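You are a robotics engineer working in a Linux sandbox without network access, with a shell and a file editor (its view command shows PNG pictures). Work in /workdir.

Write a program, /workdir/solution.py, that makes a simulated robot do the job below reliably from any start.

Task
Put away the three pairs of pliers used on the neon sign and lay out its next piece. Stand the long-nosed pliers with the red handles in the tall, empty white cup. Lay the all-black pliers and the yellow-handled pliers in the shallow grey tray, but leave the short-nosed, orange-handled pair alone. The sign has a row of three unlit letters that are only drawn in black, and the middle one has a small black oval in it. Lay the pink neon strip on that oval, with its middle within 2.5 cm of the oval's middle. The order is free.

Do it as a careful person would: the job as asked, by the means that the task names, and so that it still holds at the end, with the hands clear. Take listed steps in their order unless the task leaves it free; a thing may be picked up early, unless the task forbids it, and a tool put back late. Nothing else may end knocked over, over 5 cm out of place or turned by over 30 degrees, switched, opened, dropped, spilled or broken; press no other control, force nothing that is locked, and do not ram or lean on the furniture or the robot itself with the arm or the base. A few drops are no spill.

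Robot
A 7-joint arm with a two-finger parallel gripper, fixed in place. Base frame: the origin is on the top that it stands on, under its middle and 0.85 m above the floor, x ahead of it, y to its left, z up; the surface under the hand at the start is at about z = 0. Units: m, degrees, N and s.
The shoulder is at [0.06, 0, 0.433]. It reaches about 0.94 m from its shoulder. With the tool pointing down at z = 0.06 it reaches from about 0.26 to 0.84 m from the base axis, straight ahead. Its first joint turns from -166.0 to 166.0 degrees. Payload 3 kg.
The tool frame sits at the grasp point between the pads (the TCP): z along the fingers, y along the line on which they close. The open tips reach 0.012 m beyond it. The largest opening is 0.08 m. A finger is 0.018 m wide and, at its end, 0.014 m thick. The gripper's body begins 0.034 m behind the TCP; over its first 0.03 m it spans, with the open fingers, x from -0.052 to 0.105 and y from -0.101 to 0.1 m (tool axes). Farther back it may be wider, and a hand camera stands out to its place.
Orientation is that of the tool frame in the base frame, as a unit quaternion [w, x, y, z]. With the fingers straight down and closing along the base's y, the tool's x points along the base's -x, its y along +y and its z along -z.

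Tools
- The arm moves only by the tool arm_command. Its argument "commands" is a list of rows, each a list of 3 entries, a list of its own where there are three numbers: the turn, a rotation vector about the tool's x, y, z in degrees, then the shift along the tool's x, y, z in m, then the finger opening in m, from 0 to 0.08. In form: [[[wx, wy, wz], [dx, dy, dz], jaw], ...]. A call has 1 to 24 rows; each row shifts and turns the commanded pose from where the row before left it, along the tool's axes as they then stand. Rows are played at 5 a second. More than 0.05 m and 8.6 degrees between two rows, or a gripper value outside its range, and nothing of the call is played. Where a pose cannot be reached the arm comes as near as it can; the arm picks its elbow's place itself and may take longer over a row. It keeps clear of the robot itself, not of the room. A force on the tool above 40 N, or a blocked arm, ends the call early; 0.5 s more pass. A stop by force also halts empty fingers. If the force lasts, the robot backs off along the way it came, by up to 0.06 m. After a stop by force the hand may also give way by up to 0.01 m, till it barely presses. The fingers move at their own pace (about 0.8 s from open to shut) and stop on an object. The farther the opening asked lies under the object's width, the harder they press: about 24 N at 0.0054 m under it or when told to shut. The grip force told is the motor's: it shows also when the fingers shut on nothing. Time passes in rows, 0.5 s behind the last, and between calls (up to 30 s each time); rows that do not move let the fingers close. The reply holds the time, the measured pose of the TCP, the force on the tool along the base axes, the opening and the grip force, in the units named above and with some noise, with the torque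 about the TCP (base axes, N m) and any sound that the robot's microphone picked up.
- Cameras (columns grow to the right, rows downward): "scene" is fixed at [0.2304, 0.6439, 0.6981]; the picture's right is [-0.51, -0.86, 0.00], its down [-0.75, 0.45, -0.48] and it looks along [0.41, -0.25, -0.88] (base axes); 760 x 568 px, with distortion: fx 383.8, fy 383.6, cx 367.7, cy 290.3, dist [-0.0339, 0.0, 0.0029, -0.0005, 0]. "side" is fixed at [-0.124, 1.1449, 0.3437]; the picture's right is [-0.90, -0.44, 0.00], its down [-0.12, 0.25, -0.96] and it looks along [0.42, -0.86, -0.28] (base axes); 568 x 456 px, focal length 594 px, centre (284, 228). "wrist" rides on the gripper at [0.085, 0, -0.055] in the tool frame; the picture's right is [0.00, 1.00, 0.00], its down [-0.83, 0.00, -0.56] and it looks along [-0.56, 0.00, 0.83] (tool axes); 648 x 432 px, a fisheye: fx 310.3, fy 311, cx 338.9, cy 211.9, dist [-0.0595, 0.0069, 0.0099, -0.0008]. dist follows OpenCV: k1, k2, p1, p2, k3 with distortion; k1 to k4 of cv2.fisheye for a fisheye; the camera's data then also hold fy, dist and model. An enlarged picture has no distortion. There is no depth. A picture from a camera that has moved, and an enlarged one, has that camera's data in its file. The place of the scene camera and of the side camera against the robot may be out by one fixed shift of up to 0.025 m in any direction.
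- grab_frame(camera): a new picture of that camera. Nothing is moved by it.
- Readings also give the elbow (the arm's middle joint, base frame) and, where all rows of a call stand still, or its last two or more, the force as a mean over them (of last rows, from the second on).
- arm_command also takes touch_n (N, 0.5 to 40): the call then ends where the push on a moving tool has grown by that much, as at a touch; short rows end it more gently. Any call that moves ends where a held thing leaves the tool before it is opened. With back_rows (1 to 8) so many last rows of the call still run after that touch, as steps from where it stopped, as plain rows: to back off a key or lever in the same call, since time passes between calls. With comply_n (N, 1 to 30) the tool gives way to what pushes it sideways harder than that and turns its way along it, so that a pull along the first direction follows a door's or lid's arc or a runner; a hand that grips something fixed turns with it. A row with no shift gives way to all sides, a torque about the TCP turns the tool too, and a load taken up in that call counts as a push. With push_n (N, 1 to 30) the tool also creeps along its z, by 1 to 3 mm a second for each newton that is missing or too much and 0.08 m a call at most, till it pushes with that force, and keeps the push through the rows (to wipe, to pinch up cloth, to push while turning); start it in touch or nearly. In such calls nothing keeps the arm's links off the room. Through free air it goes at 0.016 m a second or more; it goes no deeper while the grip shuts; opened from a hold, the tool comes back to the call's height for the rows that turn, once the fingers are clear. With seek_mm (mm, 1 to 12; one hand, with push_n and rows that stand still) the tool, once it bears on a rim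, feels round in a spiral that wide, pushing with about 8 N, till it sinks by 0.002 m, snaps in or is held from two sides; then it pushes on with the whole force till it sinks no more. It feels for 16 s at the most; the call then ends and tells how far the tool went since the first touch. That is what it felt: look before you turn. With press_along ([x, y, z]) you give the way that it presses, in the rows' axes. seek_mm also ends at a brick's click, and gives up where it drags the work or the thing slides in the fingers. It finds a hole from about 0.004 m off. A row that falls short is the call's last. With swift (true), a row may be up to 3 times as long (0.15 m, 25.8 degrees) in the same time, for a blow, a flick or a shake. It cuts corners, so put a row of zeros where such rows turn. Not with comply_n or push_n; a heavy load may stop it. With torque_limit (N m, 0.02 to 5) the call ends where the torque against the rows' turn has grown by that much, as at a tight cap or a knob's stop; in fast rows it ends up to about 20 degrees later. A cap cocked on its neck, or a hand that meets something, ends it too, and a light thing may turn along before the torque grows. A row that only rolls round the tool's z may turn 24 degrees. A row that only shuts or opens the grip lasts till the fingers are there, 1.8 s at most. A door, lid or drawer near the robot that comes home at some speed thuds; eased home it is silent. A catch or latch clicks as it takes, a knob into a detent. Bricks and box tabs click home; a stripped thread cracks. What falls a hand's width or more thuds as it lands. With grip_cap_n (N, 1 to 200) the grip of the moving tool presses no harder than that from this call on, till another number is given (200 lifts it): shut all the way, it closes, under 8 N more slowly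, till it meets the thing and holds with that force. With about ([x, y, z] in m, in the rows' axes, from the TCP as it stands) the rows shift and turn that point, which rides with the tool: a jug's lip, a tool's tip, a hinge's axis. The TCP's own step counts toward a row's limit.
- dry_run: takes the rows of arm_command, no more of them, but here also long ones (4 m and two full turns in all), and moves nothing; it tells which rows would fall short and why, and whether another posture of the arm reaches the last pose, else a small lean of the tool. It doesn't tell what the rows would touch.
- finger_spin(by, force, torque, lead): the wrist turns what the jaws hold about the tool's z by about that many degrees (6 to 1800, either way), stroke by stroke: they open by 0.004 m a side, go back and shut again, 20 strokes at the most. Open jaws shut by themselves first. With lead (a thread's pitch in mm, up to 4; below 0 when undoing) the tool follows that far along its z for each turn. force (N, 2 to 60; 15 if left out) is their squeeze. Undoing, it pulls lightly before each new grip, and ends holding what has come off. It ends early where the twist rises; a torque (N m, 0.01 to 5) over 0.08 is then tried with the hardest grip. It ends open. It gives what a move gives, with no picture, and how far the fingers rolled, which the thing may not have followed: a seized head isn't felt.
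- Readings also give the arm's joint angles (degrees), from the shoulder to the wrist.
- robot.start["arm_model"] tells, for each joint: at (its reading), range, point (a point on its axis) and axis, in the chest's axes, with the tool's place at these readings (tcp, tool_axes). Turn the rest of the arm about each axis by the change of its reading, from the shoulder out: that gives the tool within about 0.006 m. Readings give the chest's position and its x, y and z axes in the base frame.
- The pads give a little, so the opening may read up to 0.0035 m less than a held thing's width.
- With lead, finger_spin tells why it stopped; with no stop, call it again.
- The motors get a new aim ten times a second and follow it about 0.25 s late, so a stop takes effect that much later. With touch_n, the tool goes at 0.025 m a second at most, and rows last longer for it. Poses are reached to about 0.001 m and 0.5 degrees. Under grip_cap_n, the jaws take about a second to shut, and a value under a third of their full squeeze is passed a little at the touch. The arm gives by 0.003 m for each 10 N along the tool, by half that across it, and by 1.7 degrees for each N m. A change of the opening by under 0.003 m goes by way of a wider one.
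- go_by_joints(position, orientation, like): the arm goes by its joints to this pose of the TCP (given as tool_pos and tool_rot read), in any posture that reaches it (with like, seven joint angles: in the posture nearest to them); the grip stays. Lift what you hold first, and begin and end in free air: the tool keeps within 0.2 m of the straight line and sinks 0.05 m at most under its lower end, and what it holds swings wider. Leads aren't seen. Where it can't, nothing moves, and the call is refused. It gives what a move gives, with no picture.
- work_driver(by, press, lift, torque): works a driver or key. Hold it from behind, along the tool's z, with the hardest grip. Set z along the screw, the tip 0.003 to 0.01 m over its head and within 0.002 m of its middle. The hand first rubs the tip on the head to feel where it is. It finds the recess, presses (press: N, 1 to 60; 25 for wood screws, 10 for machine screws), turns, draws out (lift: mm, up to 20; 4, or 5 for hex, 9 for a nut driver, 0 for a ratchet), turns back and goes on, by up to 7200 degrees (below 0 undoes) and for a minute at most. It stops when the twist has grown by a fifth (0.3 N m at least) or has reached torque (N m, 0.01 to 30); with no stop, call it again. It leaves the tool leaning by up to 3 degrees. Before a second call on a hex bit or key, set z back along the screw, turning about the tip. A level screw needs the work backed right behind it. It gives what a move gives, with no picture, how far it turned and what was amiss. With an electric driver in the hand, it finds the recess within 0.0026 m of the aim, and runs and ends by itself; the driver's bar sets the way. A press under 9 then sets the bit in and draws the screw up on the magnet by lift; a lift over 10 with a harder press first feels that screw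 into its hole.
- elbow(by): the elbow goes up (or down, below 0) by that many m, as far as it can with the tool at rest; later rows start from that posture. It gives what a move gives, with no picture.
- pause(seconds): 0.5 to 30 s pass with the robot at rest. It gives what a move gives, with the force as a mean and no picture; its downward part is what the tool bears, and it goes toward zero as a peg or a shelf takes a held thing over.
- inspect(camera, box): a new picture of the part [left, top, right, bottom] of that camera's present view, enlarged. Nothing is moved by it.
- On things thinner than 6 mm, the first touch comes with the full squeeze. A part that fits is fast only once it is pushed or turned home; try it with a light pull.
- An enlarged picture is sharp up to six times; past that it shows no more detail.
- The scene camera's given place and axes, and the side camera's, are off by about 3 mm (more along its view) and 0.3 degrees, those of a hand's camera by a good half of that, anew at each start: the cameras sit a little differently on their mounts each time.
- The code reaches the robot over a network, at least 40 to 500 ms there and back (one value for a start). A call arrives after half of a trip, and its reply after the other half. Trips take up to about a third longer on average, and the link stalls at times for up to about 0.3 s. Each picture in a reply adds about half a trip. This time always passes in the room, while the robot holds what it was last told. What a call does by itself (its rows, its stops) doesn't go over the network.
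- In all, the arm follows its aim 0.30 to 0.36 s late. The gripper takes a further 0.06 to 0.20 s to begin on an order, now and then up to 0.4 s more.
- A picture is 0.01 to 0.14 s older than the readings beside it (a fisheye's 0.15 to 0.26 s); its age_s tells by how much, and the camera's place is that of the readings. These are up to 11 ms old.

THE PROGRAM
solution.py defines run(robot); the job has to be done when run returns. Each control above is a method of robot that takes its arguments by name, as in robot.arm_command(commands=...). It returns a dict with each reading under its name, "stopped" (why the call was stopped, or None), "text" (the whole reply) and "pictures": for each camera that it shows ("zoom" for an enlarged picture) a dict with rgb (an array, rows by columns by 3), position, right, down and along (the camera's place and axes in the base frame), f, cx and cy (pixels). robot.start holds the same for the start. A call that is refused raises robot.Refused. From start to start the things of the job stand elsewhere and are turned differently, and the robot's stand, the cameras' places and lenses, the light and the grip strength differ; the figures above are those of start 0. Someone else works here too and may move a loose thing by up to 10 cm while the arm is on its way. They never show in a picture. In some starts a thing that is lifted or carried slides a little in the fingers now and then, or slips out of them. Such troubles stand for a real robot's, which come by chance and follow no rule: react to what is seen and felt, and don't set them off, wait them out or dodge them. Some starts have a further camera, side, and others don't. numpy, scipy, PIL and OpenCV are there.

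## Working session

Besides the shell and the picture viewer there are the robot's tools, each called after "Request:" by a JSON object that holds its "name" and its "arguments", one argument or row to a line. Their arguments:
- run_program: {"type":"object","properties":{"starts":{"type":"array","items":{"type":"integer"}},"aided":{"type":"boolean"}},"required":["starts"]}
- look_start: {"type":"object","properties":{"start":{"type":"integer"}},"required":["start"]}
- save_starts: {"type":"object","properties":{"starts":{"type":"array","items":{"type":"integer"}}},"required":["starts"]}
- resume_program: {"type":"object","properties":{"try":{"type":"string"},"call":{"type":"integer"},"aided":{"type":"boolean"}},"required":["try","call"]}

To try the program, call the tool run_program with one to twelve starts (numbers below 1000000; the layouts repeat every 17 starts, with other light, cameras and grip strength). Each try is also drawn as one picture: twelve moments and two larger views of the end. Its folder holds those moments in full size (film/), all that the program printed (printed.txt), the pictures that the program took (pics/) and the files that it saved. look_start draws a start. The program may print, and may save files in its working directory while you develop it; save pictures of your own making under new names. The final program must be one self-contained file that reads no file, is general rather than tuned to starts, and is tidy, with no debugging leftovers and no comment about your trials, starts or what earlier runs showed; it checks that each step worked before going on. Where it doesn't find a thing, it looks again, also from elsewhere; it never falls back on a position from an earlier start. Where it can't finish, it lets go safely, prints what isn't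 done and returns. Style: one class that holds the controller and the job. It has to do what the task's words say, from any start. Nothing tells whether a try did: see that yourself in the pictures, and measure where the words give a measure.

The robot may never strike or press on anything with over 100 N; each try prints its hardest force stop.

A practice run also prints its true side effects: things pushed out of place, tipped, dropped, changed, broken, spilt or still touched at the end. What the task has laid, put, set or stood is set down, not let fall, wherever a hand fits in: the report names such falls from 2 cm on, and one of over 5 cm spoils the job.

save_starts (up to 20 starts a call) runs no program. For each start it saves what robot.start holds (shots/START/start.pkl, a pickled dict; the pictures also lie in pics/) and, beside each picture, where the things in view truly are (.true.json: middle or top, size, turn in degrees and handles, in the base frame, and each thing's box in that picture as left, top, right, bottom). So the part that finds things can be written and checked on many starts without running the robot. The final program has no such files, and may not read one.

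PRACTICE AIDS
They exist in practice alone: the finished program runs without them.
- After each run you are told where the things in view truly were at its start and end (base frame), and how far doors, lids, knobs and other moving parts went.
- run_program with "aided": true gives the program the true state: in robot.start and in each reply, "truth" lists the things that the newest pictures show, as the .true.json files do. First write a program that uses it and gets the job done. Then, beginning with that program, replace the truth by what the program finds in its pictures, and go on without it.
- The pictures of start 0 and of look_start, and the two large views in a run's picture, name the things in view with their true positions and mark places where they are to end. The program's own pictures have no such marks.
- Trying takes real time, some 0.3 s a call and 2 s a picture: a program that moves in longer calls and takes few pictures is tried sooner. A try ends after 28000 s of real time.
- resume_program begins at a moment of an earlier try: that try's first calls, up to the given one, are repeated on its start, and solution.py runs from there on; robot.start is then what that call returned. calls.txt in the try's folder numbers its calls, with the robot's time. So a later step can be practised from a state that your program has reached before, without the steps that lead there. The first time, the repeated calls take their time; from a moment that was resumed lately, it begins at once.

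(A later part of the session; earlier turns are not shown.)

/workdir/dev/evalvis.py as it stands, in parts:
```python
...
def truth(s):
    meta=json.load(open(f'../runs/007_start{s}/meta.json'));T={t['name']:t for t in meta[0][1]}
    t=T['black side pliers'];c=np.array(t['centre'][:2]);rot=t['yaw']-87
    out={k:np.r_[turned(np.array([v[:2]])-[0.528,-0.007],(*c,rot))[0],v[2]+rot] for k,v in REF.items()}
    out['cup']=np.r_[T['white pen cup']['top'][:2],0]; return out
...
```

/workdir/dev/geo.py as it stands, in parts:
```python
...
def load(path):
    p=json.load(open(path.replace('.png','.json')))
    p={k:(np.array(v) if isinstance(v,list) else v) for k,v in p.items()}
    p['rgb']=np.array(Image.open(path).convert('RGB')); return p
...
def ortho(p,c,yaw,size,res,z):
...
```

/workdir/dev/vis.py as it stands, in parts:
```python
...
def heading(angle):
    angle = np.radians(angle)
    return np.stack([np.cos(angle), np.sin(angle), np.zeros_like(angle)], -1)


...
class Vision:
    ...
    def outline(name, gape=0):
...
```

```bash
cd /workdir; cat dev/vis.py; cat dev/evalvis.py; cat dev/geo.py
```

```text
import cv2
import numpy as np
from scipy.spatial.transform import Rotation

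MM = 0.001
UP = np.array([0.0, 0.0, 1.0])
PLIERS = {
    "black": dict(handle=[(-24, 8.5), (-50, 13.7), (-77, 18.4), (-97, 19.8), (-117, 18.6), (-131, 15.7)],
                  end=(-152, 12), head=[(-24, 12), (-5, 5), (0, 11), (14, 10), (26, 3)]),
    "yellow": dict(handle=[(-24, 13.5), (-40, 17.7), (-58, 19.9), (-76, 18.8), (-88, 16.5)],
                   end=(-93, 16), head=[(-24, 20), (-17, 20), (-5, 6), (0, 10), (14, 9), (26, 3)]),
    "red": dict(handle=[(-25, 7.5), (-43, 12), (-65, 16.5), (-85, 17.3), (-102, 16)],
                end=(-106, 15.5), head=[(-25, 11), (0, 7), (20, 6), (45, 5), (64, 2)]),
}
STRIP = [(-50, 3), (-25, -0.6), (0, -2), (25, -0.6), (50, 3)]
LETTER = [(5, [(-52, 57), (94, 53)]), (7, [(-80, -78), (30, -81), (63, -81)]),
          (5, [(-52, 57), (-65, 31), (-78, -7), (-87, -37), (-87, -57), (-81, -78)]),
          (5, [(94, 51), (80, 20), (69, -12), (64, -47), (63, -79)])]
OVAL = [(4, 16), (8, 11), (8, 2), (4, -10), (-3, -15), (-8, -11), (-8, 1), (-3, 11), (4, 16)]
TRAY = (0.129, 0.099)
CUP_RADIUS, CUP_HEIGHT = 0.0465, 0.142
HUES = {"red": 15, "yellow": 75, "pink": -24}


def heading(angle):
    angle = np.radians(angle)
    return np.stack([np.cos(angle), np.sin(angle), np.zeros_like(angle)], -1)


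def turned(points, pose):
    """Points (N, 2) of a thing's own frame at poses (..., 3) of x, y and yaw."""
    pose = np.asarray(pose, float)[..., None, :]
    z = (points[:, 0] + 1j * points[:, 1]) * np.exp(1j * np.radians(pose[..., 2]))
    return np.stack([z.real + pose[..., 0], z.imag + pose[..., 1]], -1)


def stroke_edges(width, line, step=3.0):
    """Rows of x, y, inward normal and weight along both edges of a stroke given in mm."""
    line = np.array(line, float)
    run = np.r_[0, np.cumsum(np.linalg.norm(np.diff(line, axis=0), axis=1))]
    at = np.linspace(0, run[-1], int(run[-1] / step) + 2)
    mid = np.stack([np.interp(at, run, line[:, k]) for k in (0, 1)], 1)
    along = np.gradient(mid, axis=0)
    along /= np.linalg.norm(along, axis=1, keepdims=True)
    side = along[:, ::-1] * [-1, 1]
    rows = [np.c_[(mid + s * side * width / 2) * MM, -s * side, np.ones(len(mid))] for s in (1, -1)]
    rows += [np.tile(np.r_[mid[k] * MM, s * along[k], 1], (2, 1)) for k, s in ((0, 1), (-1, -1))]
    return np.vstack(rows)


def ring_edges(radius, weight):
    out = heading(np.arange(0, 360, 5.0))[:, :2]
    return np.c_[radius * out, -out, np.full(len(out), weight)]


def halves(line, gape):
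    line = turned(np.array(line, float), (0, 0, -gape / 2))
    return line, line * [1, -1]


class Vision:
    @staticmethod
    def outline(name, gape=0):
        if name == "black":
            spec = PLIERS[name]
            parts = [stroke_edges(10, h) for h in halves(spec["handle"], gape)] + [stroke_edges(19, [(1, 0), (19, 0)])]
        elif name in PLIERS:
            parts = [stroke_edges(7.5, h) for h in halves(np.add(PLIERS[name]["handle"], (0, 1.4)), gape)]
        elif name == "pink":
            parts = [stroke_edges(7, np.multiply(STRIP, (1, 0 if gape else 1)))]
        elif name == "letter":
            parts = [stroke_edges(w, line, 5) for w, line in LETTER] + [stroke_edges(3, OVAL)]
        elif name == "tray":
            x, y = np.array(TRAY) / MM
            parts = [stroke_edges(3, line, 6)[:-4] for s in (1, -1)
                     for line in ([(10 - x, s * y), (x - 10, s * y)], [(s * x, 10 - y), (s * x, y - 10)])]
        else:
            parts = [ring_edges(CUP_RADIUS, 1), ring_edges(CUP_RADIUS - 0.007, -0.4), ring_edges(CUP_RADIUS + 0.007, -0.4)]
        return np.vstack(parts)

    @staticmethod
    def cue(picture, name):
        logs = np.log(cv2.GaussianBlur(picture["rgb"].astype(np.float32), (0, 0), 0.7) + 8)
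        if name not in HUES:
            return -logs.max(axis=2)
        colour = logs[..., 0] - logs[..., 1] + 1j * (logs[..., 1] - logs[..., 2])
        grey = colour[np.abs(colour) < 0.3]
        colour = (colour - np.median(grey.real) - 1j * np.median(grey.imag)) * np.exp(-1j * np.radians(HUES[name]))
        return (np.abs(colour) * np.exp(-(np.angle(colour, deg=True) / 20) ** 2)).astype(np.float32)

    @staticmethod
    def sample(picture, image, points):
        """Values of an image at base-frame points (H, N, 3); NaN outside the picture."""
        x, y, z = np.moveaxis((points - picture["position"]) @ np.array([picture[k] for k in ("right", "down", "along")]).T, -1, 0)
        scale = picture["f"] / np.maximum(z, 1e-4)
        u, v = (np.clip(a * scale + picture[c], -9, 9999).astype(np.float32) for a, c in ((x, "cx"), (y, "cy")))
        return cv2.remap(image, u, v, cv2.INTER_LINEAR, borderValue=np.nan)

    def agreement(self, picture, cue, name, points, normals, weights, reach):
        def step(d):
            return np.nan_to_num(self.sample(picture, cue, points + reach * d) - self.sample(picture, cue, points - reach * d))
        across = step(normals)
        if name in ("tray", "cup"):
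            along = step(np.cross(normals, UP))
            votes = (across ** 2 - along ** 2) / (across ** 2 + along ** 2 + 0.04 ** 2)
        else:
            votes = across / np.hypot(across, 0.15)
        return votes @ weights / weights[weights > 0].sum()

    @staticmethod
    def climb(score, start, steps, rounds=5):
        grid = np.stack(np.meshgrid(*[[0, -1, 1, -2, 2] if s else [0] for s in steps]), -1).reshape(-1, len(steps))
        best = np.array(start, float)
        for k in range(rounds):
            trials = best + grid * steps * 0.55 ** k
            scores = score(trials)
            best = trials[np.argmax(scores)]
        return scores.max(), best

    def match(self, picture, name, centre, span, gape=0):
        edges, cue = self.outline(name, gape), self.cue(picture, name)
        height = {"cup": CUP_HEIGHT, "tray": 0.02, "letter": 0.004}.get(name, 0.01)
        size = np.linalg.norm(edges[:, :2], axis=1).max()
        cell = 0.003 if name == "tray" else 0.002
        n = cv2.getOptimalDFTSize(int(2 * (span + size) / cell))
        ticks = (np.arange(n) - n // 2) * cell
        x, y = np.meshgrid(centre[0] + ticks, centre[1] + ticks)
        plan = self.sample(picture, cv2.GaussianBlur(cue, (0, 0), 0.7), np.dstack([x, y, np.full_like(x, height)]))
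        gy, gx = np.nan_to_num(np.gradient(cv2.GaussianBlur(plan, (5, 5), 0.8)))
        power = 2 if name in ("tray", "cup") else 1
        field = (gx + 1j * gy) ** power
        field /= np.abs(field) + (0.015 ** 2 if power == 2 else 0.04)
        spectra = [cv2.dft(cv2.GaussianBlur(np.float32(part), (0, 0), 0.6)) for part in (field.real, field.imag)]
        best, best_yaw = np.full((n, n), -1, np.float32), np.zeros((n, n))
        for yaw in np.arange(0, {"cup": 1, "tray": 180}.get(name, 360), np.degrees(2.5 * cell / size)):
            col, row = np.round(turned(edges, (0, 0, yaw)) / cell).astype(int).T
            normal = edges[:, 4] * ((edges[:, 2] + 1j * edges[:, 3]) * np.exp(1j * np.radians(yaw))) ** power
            total = 0
            for spectrum, part in zip(spectra, (normal.real, normal.imag)):
                kernel = np.zeros((n, n), np.float32)
                np.add.at(kernel, (row, col), part)
                total = total + cv2.mulSpectrums(spectrum, cv2.dft(kernel), 0, conjB=True)
            score = cv2.idft(total, flags=cv2.DFT_REAL_OUTPUT)
            best_yaw[score > best] = yaw
            best = np.maximum(best, score)
        best[np.hypot(x - centre[0], y - centre[1]) > span] = -1
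        peaks = np.flatnonzero(best == cv2.dilate(best, np.ones((7, 7), np.uint8)))
        found = []
        for k in peaks[np.argsort(-best.flat[peaks])[:6]]:
            pose = (x.flat[k], y.flat[k], best_yaw.flat[k])
            reach = max(0.0012, 1.1 * np.linalg.norm(picture["position"] - (*pose[:2], height)) / picture["f"])

            def score(poses):
                flat = lambda xy, z: np.dstack([xy, np.full(xy.shape[:2], z)])
                return self.agreement(picture, cue, name, flat(turned(edges, poses), height),
                                      flat(turned(edges[:, 2:], poses * (0, 0, 1)), 0), edges[:, 4], reach)
            found.append(self.climb(score, pose, np.array([0.0015, 0.0015, 0 if name == "cup" else 1.0])))
        return sorted(found, key=lambda f: -f[0])
import sys,glob,time
from geo import load
from vis import *
import json
V=Vision()
REF={'black':(0.524,0.055,88.2),'yellow':(0.56,-0.051,110.8),'red':(0.453,-0.016,-101.6),'pink':(0.397,0.328,90),'letter':(0.4955,0.170,90),'tray':(0.412,0.65,0)}
def truth(s):
    meta=json.load(open(f'../runs/007_start{s}/meta.json'));T={t['name']:t for t in meta[0][1]}
    t=T['black side pliers'];c=np.array(t['centre'][:2]);rot=t['yaw']-87
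    out={k:np.r_[turned(np.array([v[:2]])-[0.528,-0.007],(*c,rot))[0],v[2]+rot] for k,v in REF.items()}
    out['cup']=np.r_[T['white pen cup']['top'][:2],0]; return out
if __name__=='__main__':
  names=sys.argv[2].split(',')
  for s in map(int,sys.argv[1].split(',')):
    f=sorted(glob.glob(f'../runs/007_start{s}/pics/*zoom.png'));T=truth(s)
    for name in names:
        line=[];t0=time.time()
        for i in [0,1,2,3]+{'cup':[4],'tray':[5],'pink':[6],'letter':[6,7]}.get(name,[7,8]):
            p=load(f[i])
            if i<4: c=np.array([0.06,0])+0.62*heading(-45+45*i)[:2];span=0.45
            else: c=T[name][:2];span=0.13
            r=V.match(p,name,c,span)
            good=[x for x in r if np.linalg.norm(x[1][:2]-T[name][:2])<0.012 and (name in('cup','tray') or abs((x[1][2]-T[name][2]+180)%360-180)<15)]
            bad=[x for x in r if np.linalg.norm(x[1][:2]-T[name][:2])>0.025 or (name not in ('cup','tray') and abs((x[1][2]-T[name][2]+180)%360-180)>30)]
            g=f'{good[0][0]:.2f}' if good else ' -- '
            e=''
            if i>=4 and good: d=good[0][1]-T[name]; e=f'({d[0]*1e3:.1f},{d[1]*1e3:.1f},{(d[2]+90)%180-90:.1f})'
            line.append(f'{g}/{bad[0][0] if bad else 0:.2f}{e}')
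        print(s,name.ljust(6),' '.join(line),f'{time.time()-t0:.0f}s',flush=True)
import numpy as np, cv2, json, pickle
from PIL import Image
def load(path):
    p=json.load(open(path.replace('.png','.json')))
    p={k:(np.array(v) if isinstance(v,list) else v) for k,v in p.items()}
    p['rgb']=np.array(Image.open(path).convert('RGB')); return p
def project(p,P):
    P=np.asarray(P,float); d=P-p['position']
    x=d@p['right'];y=d@p['down'];z=d@p['along']
    m=p.get('model')
    if m=='fisheye':
        r=np.hypot(x,y)+1e-12; th=np.arctan2(r,z); k=p['dist']
        s=th*(1+k[0]*th**2+k[1]*th**4+k[2]*th**6+k[3]*th**8)/r; a=x*s;b=y*s
    else:
        z=np.where(z>1e-3,z,np.nan); a=x/z;b=y/z
        if m=='radial':
            k=p['dist'];r2=a*a+b*b;g=1+k[0]*r2+k[1]*r2**2+k[4]*r2**3
            a,b=a*g+2*k[2]*a*b+k[3]*(r2+2*a*a),b*g+k[2]*(r2+2*b*b)+2*k[3]*a*b
    return np.stack([p['f']*a+p['cx'],p.get('fy',p['f'])*b+p['cy']],-1)
def ray(p,uv):
    uv=np.array(uv,float).reshape(-1,1,2)
    K=np.array([[p['f'],0,p['cx']],[0,p.get('fy',p['f']),p['cy']],[0,0,1]])
    m=p.get('model')
    if m=='fisheye': n=cv2.fisheye.undistortPoints(uv,K,np.array(p['dist'],float))
    else: n=cv2.undistortPoints(uv,K,np.array(p['dist'],float) if m else None)
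    n=n.reshape(-1,2)
    d=n[:,:1]*p['right']+n[:,1:]*p['down']+p['along']; return d/np.linalg.norm(d,axis=1,keepdims=True)
def onplane(p,uv,z):
    d=ray(p,uv); return p['position']+d*((z-p['position'][2])/d[:,2:])
def ortho(p,c,yaw,size,res,z):
    # columns along yaw, rows to its right (seen from above)
    w,h=int(size[0]/res),int(size[1]/res)
    u=(np.arange(w)-w/2)*res;v=(np.arange(h)-h/2)*res
    U,V=np.meshgrid(u,v);a=np.radians(yaw)
    P=np.stack([c[0]+U*np.cos(a)+V*np.sin(a),c[1]+U*np.sin(a)-V*np.cos(a),U*0+z],-1)
    uv=np.nan_to_num(project(p,P),nan=-10).astype(np.float32)
    return cv2.remap(p['rgb'],uv[...,0],uv[...,1],cv2.INTER_CUBIC)
```

```bash
cd /workdir; cat dev/truth_script.py; cat solution.py; cat dev/show.sh dev/mont.py
```

```text
import numpy as np, pickle, time
from scipy.spatial.transform import Rotation as Rot
LOG=open('log.txt','w')
def log(*a): print(*a,file=LOG,flush=True)
def R_of(r):
    w,x,y,z=r['tool_rot']; return Rot.from_quat([x,y,z,w]).as_matrix()
def down(yaw,pitch=0):
    return Rot.from_euler('z',yaw,degrees=True).as_matrix()@np.diag([-1.,1,-1])@Rot.from_euler('y',pitch,degrees=True).as_matrix()
class Arm:
    def __init__(s,robot):
        s.r=robot; s.last=robot.start; s.jaw=0.08
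        m=robot.start['arm_model'];c=np.array(robot.start['chest position'])
        s.at=np.radians(m['at']);s.lim=np.radians(m['range']);s.pt=np.array(m['point'])+c;s.ax=np.array(m['axis']);s.ax/=np.linalg.norm(s.ax,axis=1,keepdims=True)
        s.tcp=np.array(m['tcp'])+c;s.ta=np.array(m['tool_axes']).T
    def fk(s,q):
        n=len(q);R=np.tile(np.eye(3),(n,1,1));t=np.zeros((n,3));A=[];P=[]
        for j in range(7):
            A.append(R@s.ax[j]);P.append(R@s.pt[j]+t)
            R=R@Rot.from_rotvec(np.outer(q[:,j]-s.at[j],s.ax[j])).as_matrix()
            t=P[-1]-R@s.pt[j]
        p=R@s.tcp+t;A=np.stack(A,1);P=np.stack(P,1)
        J=np.concatenate([np.cross(A,p[:,None]-P),A],2).transpose(0,2,1)
        return p,R@s.ta,J
    def ik(s,p,R):
        p=np.atleast_2d(p);R=R.reshape(-1,3,3);n=len(p)
        az=np.arctan2(p[:,1],p[:,0]-0.06)
        q=np.tile(np.radians([0,25,0,110,0,45,0]),(n,1));q[:,0]=az
        yaw=np.arctan2(-R[:,0,1],R[:,1,1])
        q[:,6]=np.clip((az-yaw+np.radians(225))%(2*np.pi)-np.radians(225),*s.lim[6])
        for it in range(80):
            pp,RR,J=s.fk(q)
            e=np.concatenate([p-pp,0.3*Rot.from_matrix(R@RR.transpose(0,2,1)).as_rotvec()],1);J[:,3:]*=0.3
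            Jp=J.transpose(0,2,1)@np.linalg.inv(J@J.transpose(0,2,1)+4e-4*np.eye(6))
            pull=np.zeros_like(q)
            if it<60: pull[:,2]=-0.3*q[:,2]
            dq=pull+(Jp@(e-(J@pull[...,None])[...,0])[...,None])[...,0]
            dq/=np.maximum(1,np.abs(dq).max(1,keepdims=True)/0.3)
            q=np.clip(q+dq,s.lim[:,0]+0.05,s.lim[:,1]-0.05)
        return np.degrees(q),np.linalg.norm(e,axis=1)
    def note(s,what,p):
        r=s.last
        log(what,np.round(p,4),'->',r['time_s'],r['tool_pos'],r['stopped'],r['joint angles'],'F',r['force'],r['torque'],'w',r['width'],r['grip_force'], [l for l in r['text'].split('\n') if l.split(':')[0] not in ('time_s','tool_pos','tool_rot','force','torque','width','grip_force','joint angles','elbow','chest position','chest axes',"joints allow a turn about the tool's z of")])
    def go(s,p,R):
        q,e=s.ik(p,R);x,y,z,w=Rot.from_matrix(R).as_quat()
        log('ik',q.round(1),e)
        s.last=s.r.go_by_joints(position=list(map(float,p)),orientation=[w,x,y,z],like=q[0].tolist())
        s.note('go',p); return s.last
    def move(s,p,R,step=0.045,ang=8.0,**kw):
        p0=np.array(s.last['tool_pos']);R0=R_of(s.last)
        rv=Rot.from_matrix(R0.T@R).as_rotvec()
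        n=int(max(1,np.ceil(np.linalg.norm(p-p0)/step),np.ceil(np.degrees(np.linalg.norm(rv))/ang)))
        rows=[]
        for i in range(n):
            Ri=R0@Rot.from_rotvec(rv*i/n).as_matrix()
            rows.append([np.degrees(rv/n).tolist(),(Ri.T@(p-p0)/n).tolist(),s.jaw])
        for i in range(0,n,24):
            s.last=s.r.arm_command(commands=rows[i:i+24],**kw)
            if s.last['stopped']: break
        s.note('move',p)
        return s.last
    def grip(s,w,**kw):
        s.jaw=w; s.last=s.r.arm_command(commands=[[[0,0,0],[0,0,0],w]]*3,**kw); s.note('grip',w)
    def truth(s,*names):
        for t in s.last['truth']:
            if any(n in t['name'] for n in names): log('   ',{k:v for k,v in t.items() if k not in('box','size','moves','shut_open')})
CAM=np.array([0.085,0,-0.055])
def u(a): return np.array([np.cos(np.radians(a)),np.sin(np.radians(a)),0])
Z=np.array([0,0,1.])
def run(robot):
    a=Arm(robot)
    T={t['name']:t for t in robot.start['truth']}
    def pause(n): a.last=robot.pause(seconds=1); a.note('pause',0); a.truth(n)
    def pick(g,R,w,n):
        g=g.copy();g[2]=0
        a.go(g+0.12*Z,R); a.grip(w)
        a.move(g+0.033*Z,R)
        a.move(g+0.01*Z,R,step=0.004,touch_n=4)
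        p=np.array(a.last['tool_pos']); a.move(p+0.001*Z,R)
        a.grip(0.0); pause(n)
        robot.inspect(camera='wrist',box=[139,12,539,412])
        a.move(g+0.11*Z,R,step=0.015); pause(n)
        robot.inspect(camera='wrist',box=[139,12,539,412])
    def place(g,R,w,n):
        g=g.copy();g[2]=0
        a.go(g+0.11*Z,R); pause(n)
        a.move(g+0.035*Z,R,step=0.02)
        a.move(g+0.005*Z,R,step=0.004,touch_n=3); a.truth(n)
        a.grip(w); a.move(g+0.12*Z,R);a.truth(n)
        robot.inspect(camera='wrist',box=[139,12,539,412])
    tray=np.array(T['tray for cut strokes']['top'])
    piv=np.array(T['moving handle of the black side pliers']['pivot']); yaw=92-8.5
    pick(np.array([0.5195,0.005,0]),down(yaw),0.047,'black side')
    place(tray+[0.0,-0.04,0],down(0),0.047,'black side')
    piv=np.array(T['moving handle of the yellow and black pliers']['pivot']); yaw=120-9
    pick(piv-0.035*u(yaw),down(yaw),0.06,'yellow')
    place(tray+[-0.03,0.04,0],down(0),0.06,'yellow')
    c=np.array(T['pink neon piece']['centre'])
    pick(c+[0.003,0,0],down(90),0.03,'pink')
    place(np.array([0.503,0.16,0]),down(90),0.03,'pink')
    piv=np.array(T['moving handle of the long nose pliers']['pivot']); yaw=T['long nose pliers']['yaw']-4+6
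    cup=np.array(T['white pen cup']['top']);cup[2]=0
    th=25
    g=piv-0.085*u(yaw);g[2]=0
    pick(g,down(yaw+180,th),0.064,'long nose')
    robot.inspect(camera='side',box=[160,100,340,260])
    a.move(g+0.25*Z,down(yaw+180,th))
    a.go(np.array([0.5,0.2,0.34]),down(20+80,th-85)); pause('long nose')
    az=np.degrees(np.arctan2(cup[1],cup[0]-0.06))
    R=down(az+80,th-85)
    a.go(cup+0.33*Z,R); pause('long nose')
    robot.inspect(camera='wrist',box=[139,0,539,250])
    robot.grab_frame(camera='side')
    a.move(cup+0.18*Z,R,step=0.015)
    a.move(cup+0.14*Z,R,step=0.004,touch_n=3); a.truth('long nose','cup')
    robot.inspect(camera='side',box=[200,130,420,350])
    a.grip(0.056); a.truth('long nose','cup')
    robot.inspect(camera='side',box=[200,130,420,350])
    a.move(np.array(a.last['tool_pos'])-0.06*R[:,2]+0.02*Z,R,step=0.01); pause('long nose'); a.truth('cup')
    robot.inspect(camera='side',box=[200,130,420,350])
import numpy as np, pickle, time
from scipy.spatial.transform import Rotation as Rot
LOG=open('log.txt','w')
def log(*a): print(*a,file=LOG,flush=True)
def R_of(r):
    w,x,y,z=r['tool_rot']; return Rot.from_quat([x,y,z,w]).as_matrix()
def down(yaw,pitch=0):
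    return Rot.from_euler('z',yaw,degrees=True).as_matrix()@np.diag([-1.,1,-1])@Rot.from_euler('y',pitch,degrees=True).as_matrix()
class Arm:
    def __init__(s,robot):
        s.r=robot; s.last=robot.start; s.jaw=0.08
        m=robot.start['arm_model'];c=np.array(robot.start['chest position'])
        s.at=np.radians(m['at']);s.lim=np.radians(m['range']);s.pt=np.array(m['point'])+c;s.ax=np.array(m['axis']);s.ax/=np.linalg.norm(s.ax,axis=1,keepdims=True)
        s.tcp=np.array(m['tcp'])+c;s.ta=np.array(m['tool_axes']).T
    def fk(s,q):
        n=len(q);R=np.tile(np.eye(3),(n,1,1));t=np.zeros((n,3));A=[];P=[]
        for j in range(7):
            A.append(R@s.ax[j]);P.append(R@s.pt[j]+t)
            R=R@Rot.from_rotvec(np.outer(q[:,j]-s.at[j],s.ax[j])).as_matrix()
            t=P[-1]-R@s.pt[j]
        p=R@s.tcp+t;A=np.stack(A,1);P=np.stack(P,1)
        J=np.concatenate([np.cross(A,p[:,None]-P),A],2).transpose(0,2,1)
        return p,R@s.ta,J
    def ik(s,p,R):
        p=np.atleast_2d(p);R=R.reshape(-1,3,3);n=len(p)
        az=np.arctan2(p[:,1],p[:,0]-0.06)
        q=np.tile(np.radians([0,25,0,110,0,45,0]),(n,1));q[:,0]=az
        yaw=np.arctan2(-R[:,0,1],R[:,1,1])
        q[:,6]=np.clip((az-yaw+np.radians(225))%(2*np.pi)-np.radians(225),*s.lim[6])
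        for it in range(80):
            pp,RR,J=s.fk(q)
            e=np.concatenate([p-pp,0.3*Rot.from_matrix(R@RR.transpose(0,2,1)).as_rotvec()],1);J[:,3:]*=0.3
            Jp=J.transpose(0,2,1)@np.linalg.inv(J@J.transpose(0,2,1)+4e-4*np.eye(6))
            pull=np.zeros_like(q)
            if it<60: pull[:,2]=-0.3*q[:,2]
            dq=pull+(Jp@(e-(J@pull[...,None])[...,0])[...,None])[...,0]
            dq/=np.maximum(1,np.abs(dq).max(1,keepdims=True)/0.3)
            q=np.clip(q+dq,s.lim[:,0]+0.05,s.lim[:,1]-0.05)
        return np.degrees(q),np.linalg.norm(e,axis=1)
    def note(s,what,p):
        r=s.last
        log(what,np.round(p,4),'->',r['time_s'],r['tool_pos'],r['stopped'],r['joint angles'],'F',r['force'],r['torque'],'w',r['width'],r['grip_force'], [l for l in r['text'].split('\n') if l.split(':')[0] not in ('time_s','tool_pos','tool_rot','force','torque','width','grip_force','joint angles','elbow','chest position','chest axes',"joints allow a turn about the tool's z of")])
    def go(s,p,R):
        q,e=s.ik(p,R);x,y,z,w=Rot.from_matrix(R).as_quat()
        log('ik',q.round(1),e)
        s.last=s.r.go_by_joints(position=list(map(float,p)),orientation=[w,x,y,z],like=q[0].tolist())
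        s.note('go',p); return s.last
    def move(s,p,R,step=0.045,ang=8.0,**kw):
        p0=np.array(s.last['tool_pos']);R0=R_of(s.last)
        rv=Rot.from_matrix(R0.T@R).as_rotvec()
        n=int(max(1,np.ceil(np.linalg.norm(p-p0)/step),np.ceil(np.degrees(np.linalg.norm(rv))/ang)))
        rows=[]
        for i in range(n):
            Ri=R0@Rot.from_rotvec(rv*i/n).as_matrix()
            rows.append([np.degrees(rv/n).tolist(),(Ri.T@(p-p0)/n).tolist(),s.jaw])
        for i in range(0,n,24):
            s.last=s.r.arm_command(commands=rows[i:i+24],**kw)
            if s.last['stopped']: break
        s.note('move',p)
        return s.last
    def grip(s,w,**kw):
        s.jaw=w; s.last=s.r.arm_command(commands=[[[0,0,0],[0,0,0],w]]*3,**kw); s.note('grip',w)
    def truth(s,*names):
        for t in s.last['truth']:
            if any(n in t['name'] for n in names): log('   ',{k:v for k,v in t.items() if k not in('box','size','moves','shut_open')})
import json
CAM=np.array([0.085,0,-0.055])
def u(a): return np.array([np.cos(np.radians(a)),np.sin(np.radians(a)),0])
Z=np.array([0,0,1.])
def run(robot):
    a=Arm(robot); T={t['name']:t for t in robot.start['truth']}
    def shot(tag,box):
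        a.last=robot.pause(seconds=0.5)
        r=robot.inspect(camera='wrist',box=box)
        meta.append((tag,r['truth']))
    meta=[]
    p=np.array(robot.start['tool_pos']); a.move(p+0.1*Z,R_of(robot.start))
    for az in (-45,0,45,90):
        R=down(az,18); a.go(np.array([0.06,0,0.62])+0.48*u(az)-R@CAM,R)
        shot('survey',[129,2,549,422])
    def close(name,c,dist):
        c=np.array(c); az=np.degrees(np.arctan2(c[1],c[0]-0.06)); r=np.hypot(c[1],c[0]-0.06)
        off=max(0.03,r-0.58); tilt=np.degrees(np.arctan2(off,dist))
        R=down(az,34.3-tilt-8); a.go(c-off*u(az)+dist*Z-R@CAM,R)
        shot(name,[169,0,509,340])
    close('cup',np.array(T['white pen cup']['top'])+0.138*Z,0.3)
    close('tray',T['tray for cut strokes']['top'],0.42)
    close('pink',T['pink neon piece']['centre'],0.33)
    close('black',T['black side pliers']['centre'],0.33)
    t=T['black side pliers']; R=down(t['yaw']); a.go(np.array(t['centre'])+0.11*Z,R); shot('hover',[119,0,559,432])
    json.dump(meta,open('meta.json','w'))
d=$(ls -d /workdir/runs/* | tail -1)
grep -v '^ik' $d/log.txt | sed -E "s/\['stopped.*//; s/; the commanded pose.*(got|one)//; s/the force on the tool changed by as much as was asked/TOUCH/; s/'foot_top_z'/z/; s/(None|TOUCH) \[[^]]*\]/\1/; s/^(\w+) \[[^]]*\]/\1/; s/'//g; s/ +/ /g; s/F \[[^]]*\] \[[^]]*\]//; s/None//; s/name: //" | cut -c1-170
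import sys
from PIL import Image
out=sys.argv[1]; cols=int(sys.argv[2]); sc=float(sys.argv[3])
ims=[Image.open(f).convert('RGB') for f in sys.argv[4:]]
ims=[i.resize((int(i.width*sc),int(i.height*sc)),Image.LANCZOS) for i in ims]
w=max(i.width for i in ims);h=max(i.height for i in ims)
M=Image.new('RGB',(w*cols,h*((len(ims)+cols-1)//cols)))
for j,i in enumerate(ims): M.paste(i,((j%cols)*w,(j//cols)*h))
M.save(out)
```

```bash
cd /workdir/dev; python3 mont.py a.png 3 0.75 ../runs/007_start1/pics/*zoom.png; ls ../start0/pics ../runs/007_start1 ../runs/007_start1/pics; python3 - <<'E'
import json
m=json.load(open('/workdir/runs/007_start1/meta.json'))
for t in m[0][1]: print({k:v for k,v in t.items() if k not in('box',)})
E
```

```text
../runs/007_start1:
calls.txt
film
film.png
log.txt
meta.json
pics
printed.txt
solution.py

../runs/007_start1/pics:
000_scene.json
000_scene.png
000_side.json
000_side.png
000_wrist.json
000_wrist.png
005_zoom.json
005_zoom.png
008_zoom.json
008_zoom.png
012_zoom.json
012_zoom.png
016_zoom.json
016_zoom.png
019_zoom.json
019_zoom.png
023_zoom.json
023_zoom.png
026_zoom.json
026_zoom.png
030_zoom.json
030_zoom.png
034_zoom.json
034_zoom.png

../start0/pics:
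000_scene.json
000_scene.png
000_side.json
000_side.png
000_wrist.json
000_wrist.png
{'name': 'long nose pliers', 'centre': [0.45, 0.056, 0.009], 'size': [0.169, 0.032, 0.01], 'yaw': -104.0, 'tilt': 0, 'foot_top_z': [0.004, 0.014]}
{'name': 'white pen cup', 'top': [0.123, 0.628, 0.004], 'size': [0.04, 0.04], 'yaw': 19.0}
{'name': 'black side pliers', 'centre': [0.528, 0.043, 0.009], 'size': [0.178, 0.038, 0.01], 'yaw': 87.0, 'tilt': 0, 'foot_top_z': [0.004, 0.014]}
{'name': 'tray for cut strokes', 'top': [0.412, 0.7, 0.003], 'size': [0.18, 0.24], 'yaw': 90.0}
{'name': 'yellow and black pliers', 'centre': [0.578, -0.029, 0.009], 'size': [0.122, 0.034, 0.01], 'yaw': 113.0, 'tilt': 0, 'foot_top_z': [0.004, 0.014]}
{'name': 'pink neon piece', 'centre': [0.397, 0.378, 0.01], 'size': [0.104, 0.013, 0.012], 'yaw': 90.0, 'tilt': 0, 'foot_top_z': [0.004, 0.016]}
{'name': 'upper letter outline', 'top': [0.485, 0.243, 0.004], 'size': [0.12, 0.12], 'yaw': 90.0}
```

View /workdir/dev/a.png

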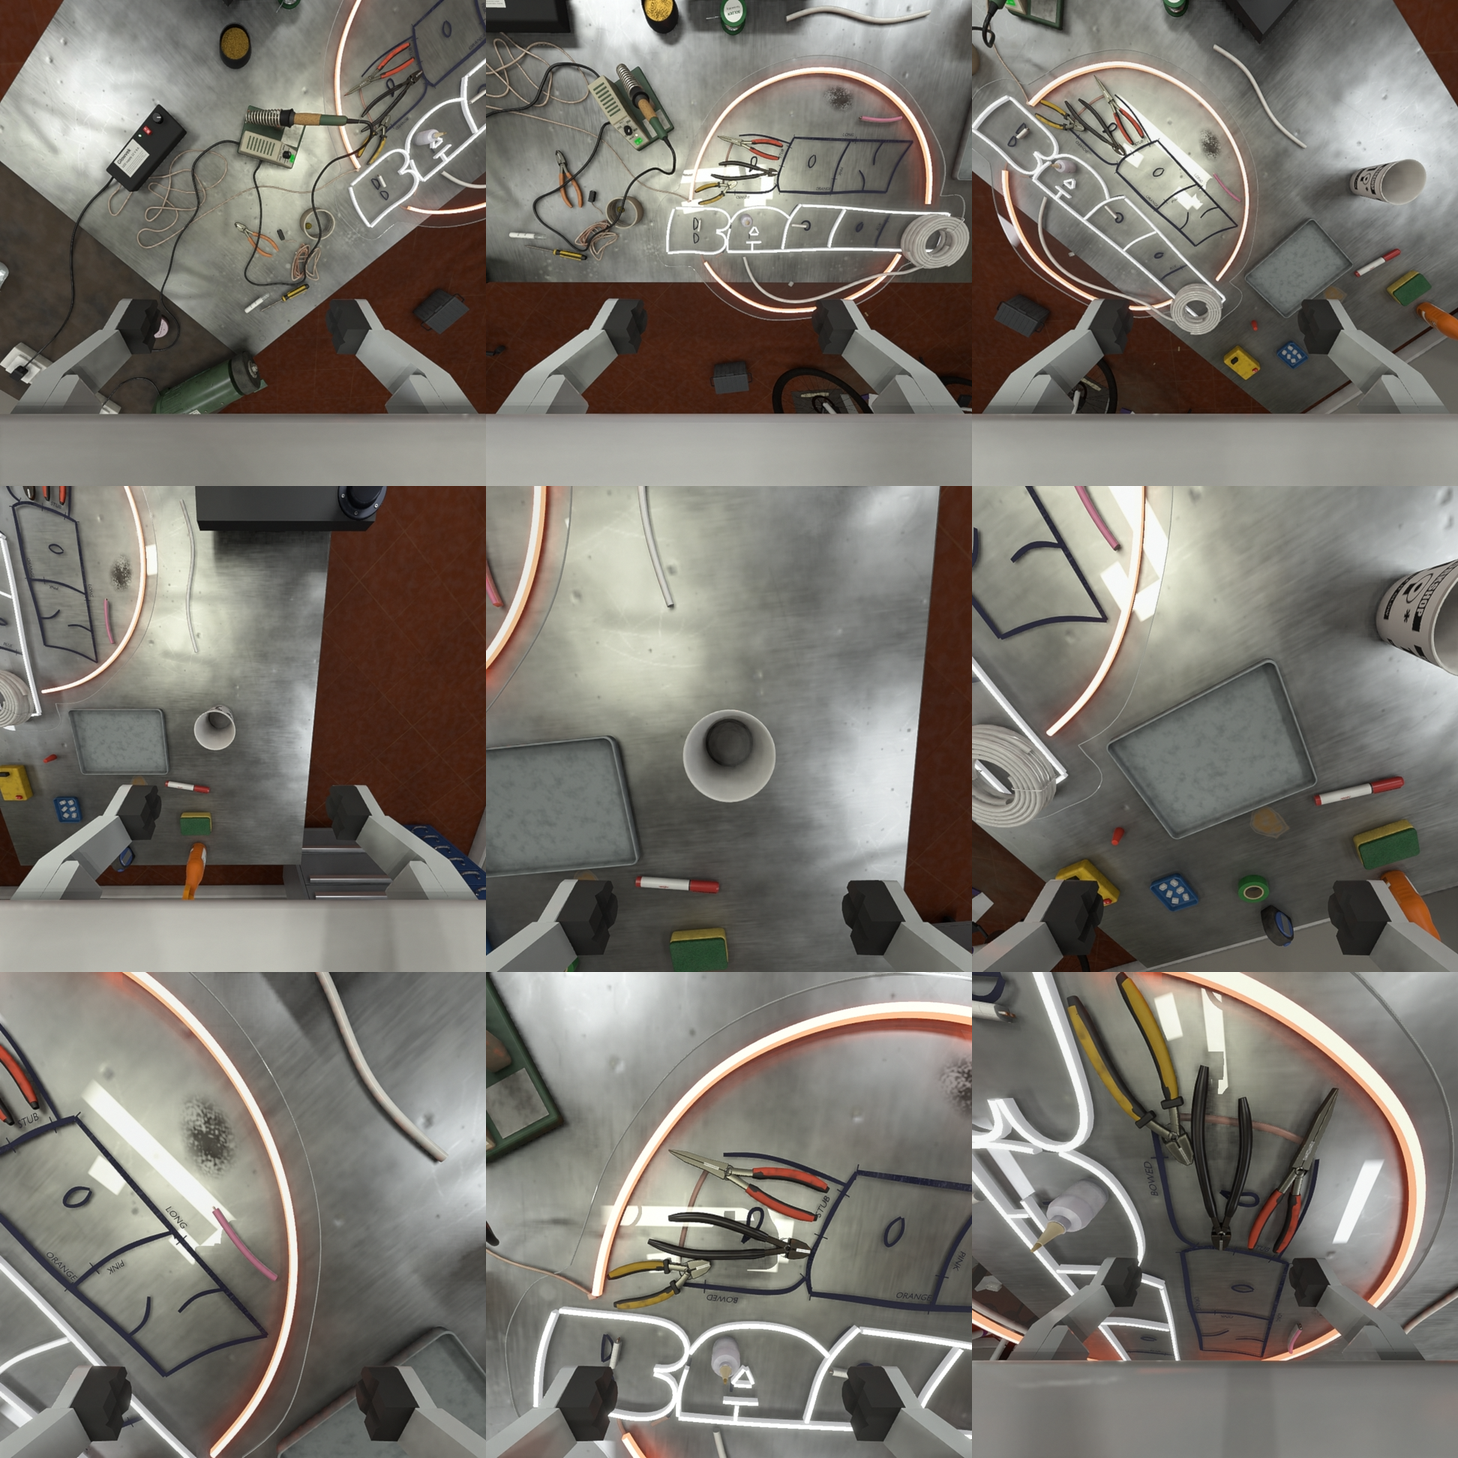

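View /workdir/start0/pics/000_scene.png

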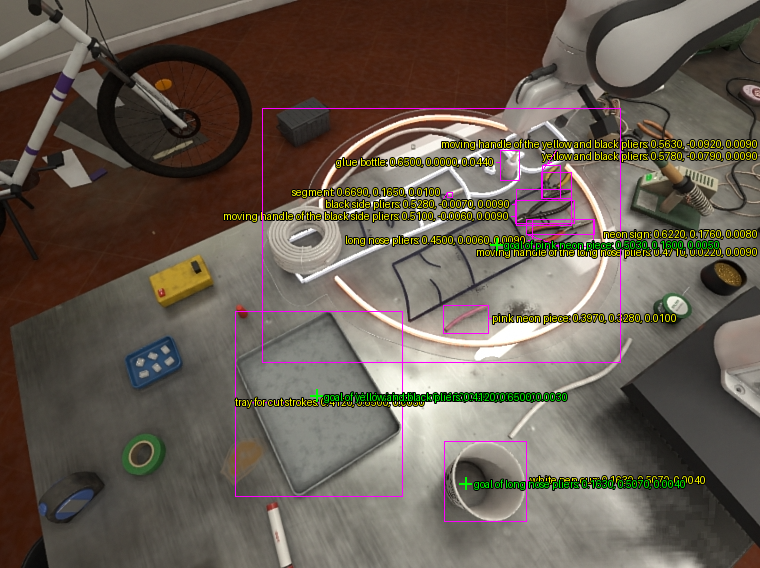

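```bash
cd /workdir/dev; cat > shapes.py <<'E'
import sys,glob,cv2
import numpy as np
from geo import *
from evalvis import truth
from vis import *
# mean rectified picture of each thing over several starts, with the model drawn in
rows=[]
for name,idx,size,off in (('yellow',7,(0.16,0.08),-0.035),('black',7,(0.2,0.08),-0.06),('red',7,(0.2,0.08),-0.02)):
    ims=[]
    for s in (1,5,25):
        f=sorted(glob.glob(f'../runs/007_start{s}/pics/*zoom.png'));T=truth(s)[name]
        p=load(f[idx]); res=0.0004
        c=T[:2]+off*heading(T[2])[:2]
        o=ortho(p,c,T[2],(0.2,0.08),res,0.011).copy()
        for x in range(-160,80,20):
            u=int(o.shape[1]/2+(x*1e-3-off)/res); cv2.line(o,(u,0),(u,8),(0,255,0),1); cv2.putText(o,str(x),(u-10,20),0,0.35,(0,255,0))
        for e in Vision.outline(name):
            cv2.circle(o,(int(o.shape[1]/2+(e[0]-off)/res),int(o.shape[0]/2-e[1]/res)),1,(0,255,255),-1)
        ims.append(o)
    rows.append(np.hstack(ims))
Image.fromarray(np.vstack(rows)).save('a.png')
E
python3 shapes.py
```

```text
(no output)
```

View /workdir/dev/a.png

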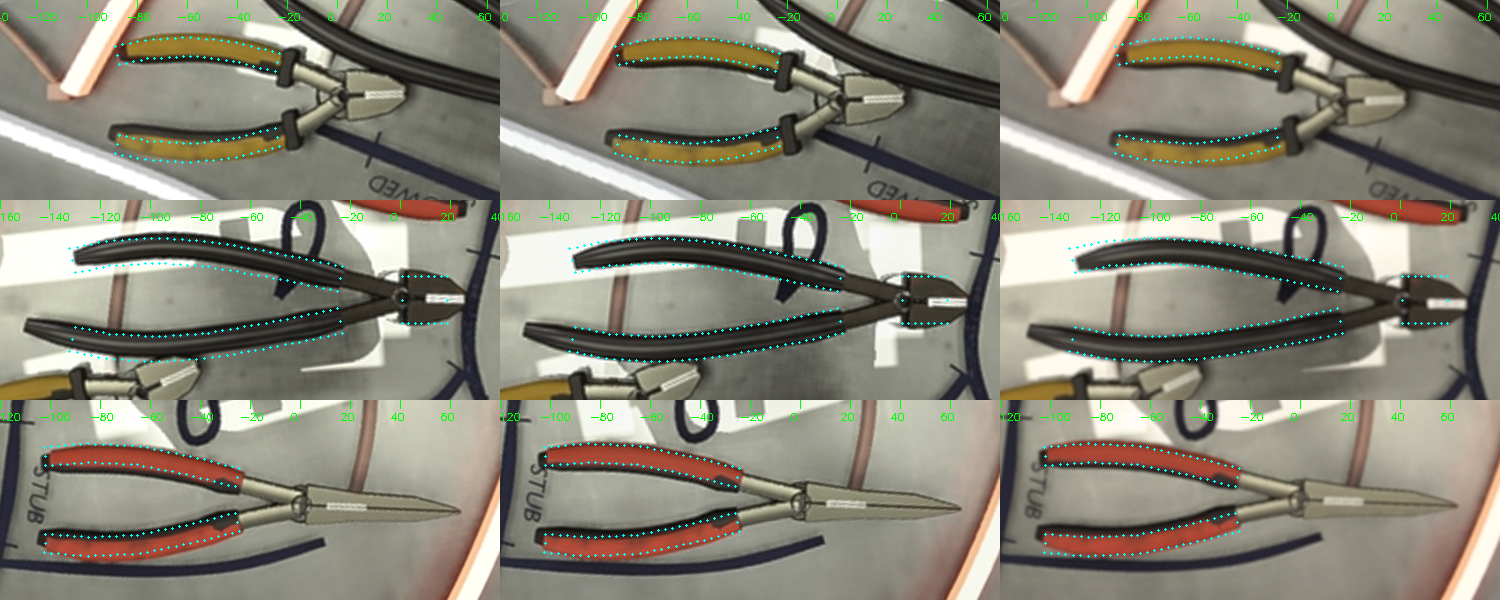

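```bash
cd /workdir/dev; cat > shapes2.py <<'E'
import sys,glob,cv2
import numpy as np
from geo import *
from evalvis import truth
from vis import *
rows=[]
for name,idx,z in (('tray',5,0.02),('letter',7,0.004)):
    ims=[]
    for s in (1,11,5):
        f=sorted(glob.glob(f'../runs/007_start{s}/pics/*zoom.png'));T=truth(s)[name]
        p=load(f[idx]); res=0.0006 if name=='tray' else 0.00045
        o=ortho(p,T[:2],T[2],(500*res+1e-6,420*res+1e-6),res,z).copy()
        for e in Vision.outline(name):
            cv2.circle(o,(int(o.shape[1]/2+e[0]/res),int(o.shape[0]/2-e[1]/res)),1,(0,255,255),-1)
        ims.append(o)
    rows.append(np.hstack(ims))
Image.fromarray(np.vstack(rows)).save('a.png')
E
python3 shapes2.py; python3 - <<'E'
import pickle,numpy as np
s=pickle.load(open('/workdir/shots/0/start.pkl','rb'))
print(s['arm_model']); print(s.keys())
E
```

```text
{'at': [12.55, 8.61, -0.26, 137.19, 0.01, 34.19, 12.28], 'range': [[-164.0, 164.0], [-99.0, 99.0], [-164.0, 164.0], [6.0, 174.0], [-164.0, 164.0], [-33.0, 179.0], [-209.0, 119.0]], 'point': [[0.06, 0.0, 0.0], [0.06, 0.0, 0.0], [0.1062, 0.0103, 0.3125], [0.1859, 0.0276, 0.3001], [0.4635, 0.088, 0.0289], [0.4635, 0.088, 0.0289], [0.5495, 0.1066, -0.0781]], 'axis': [[0.0, 0.0, 1.0], [-0.2174, 0.9761, 0.0], [0.1461, 0.0325, 0.9887], [-0.213, 0.9771, -0.0007], [0.5493, 0.1192, -0.8271], [-0.2128, 0.9771, -0.0006], [0.0002, -0.0005, -1.0]], 'slides': [False, False, False, False, False, False, False], 'tcp': [0.5495, 0.1066, -0.1781], 'tool_axes': [[-1.0, -0.0002, -0.0002], [-0.0002, 1.0, -0.0005], [0.0002, -0.0005, -1.0]]}
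dict_keys(['stopped', 'text', 'time_s', 'tool_pos', 'tool_rot', 'force', 'torque', 'width', 'grip_force', 'joint angles', 'elbow', 'chest position', 'chest axes', 'pictures', 'arm_model'])
```

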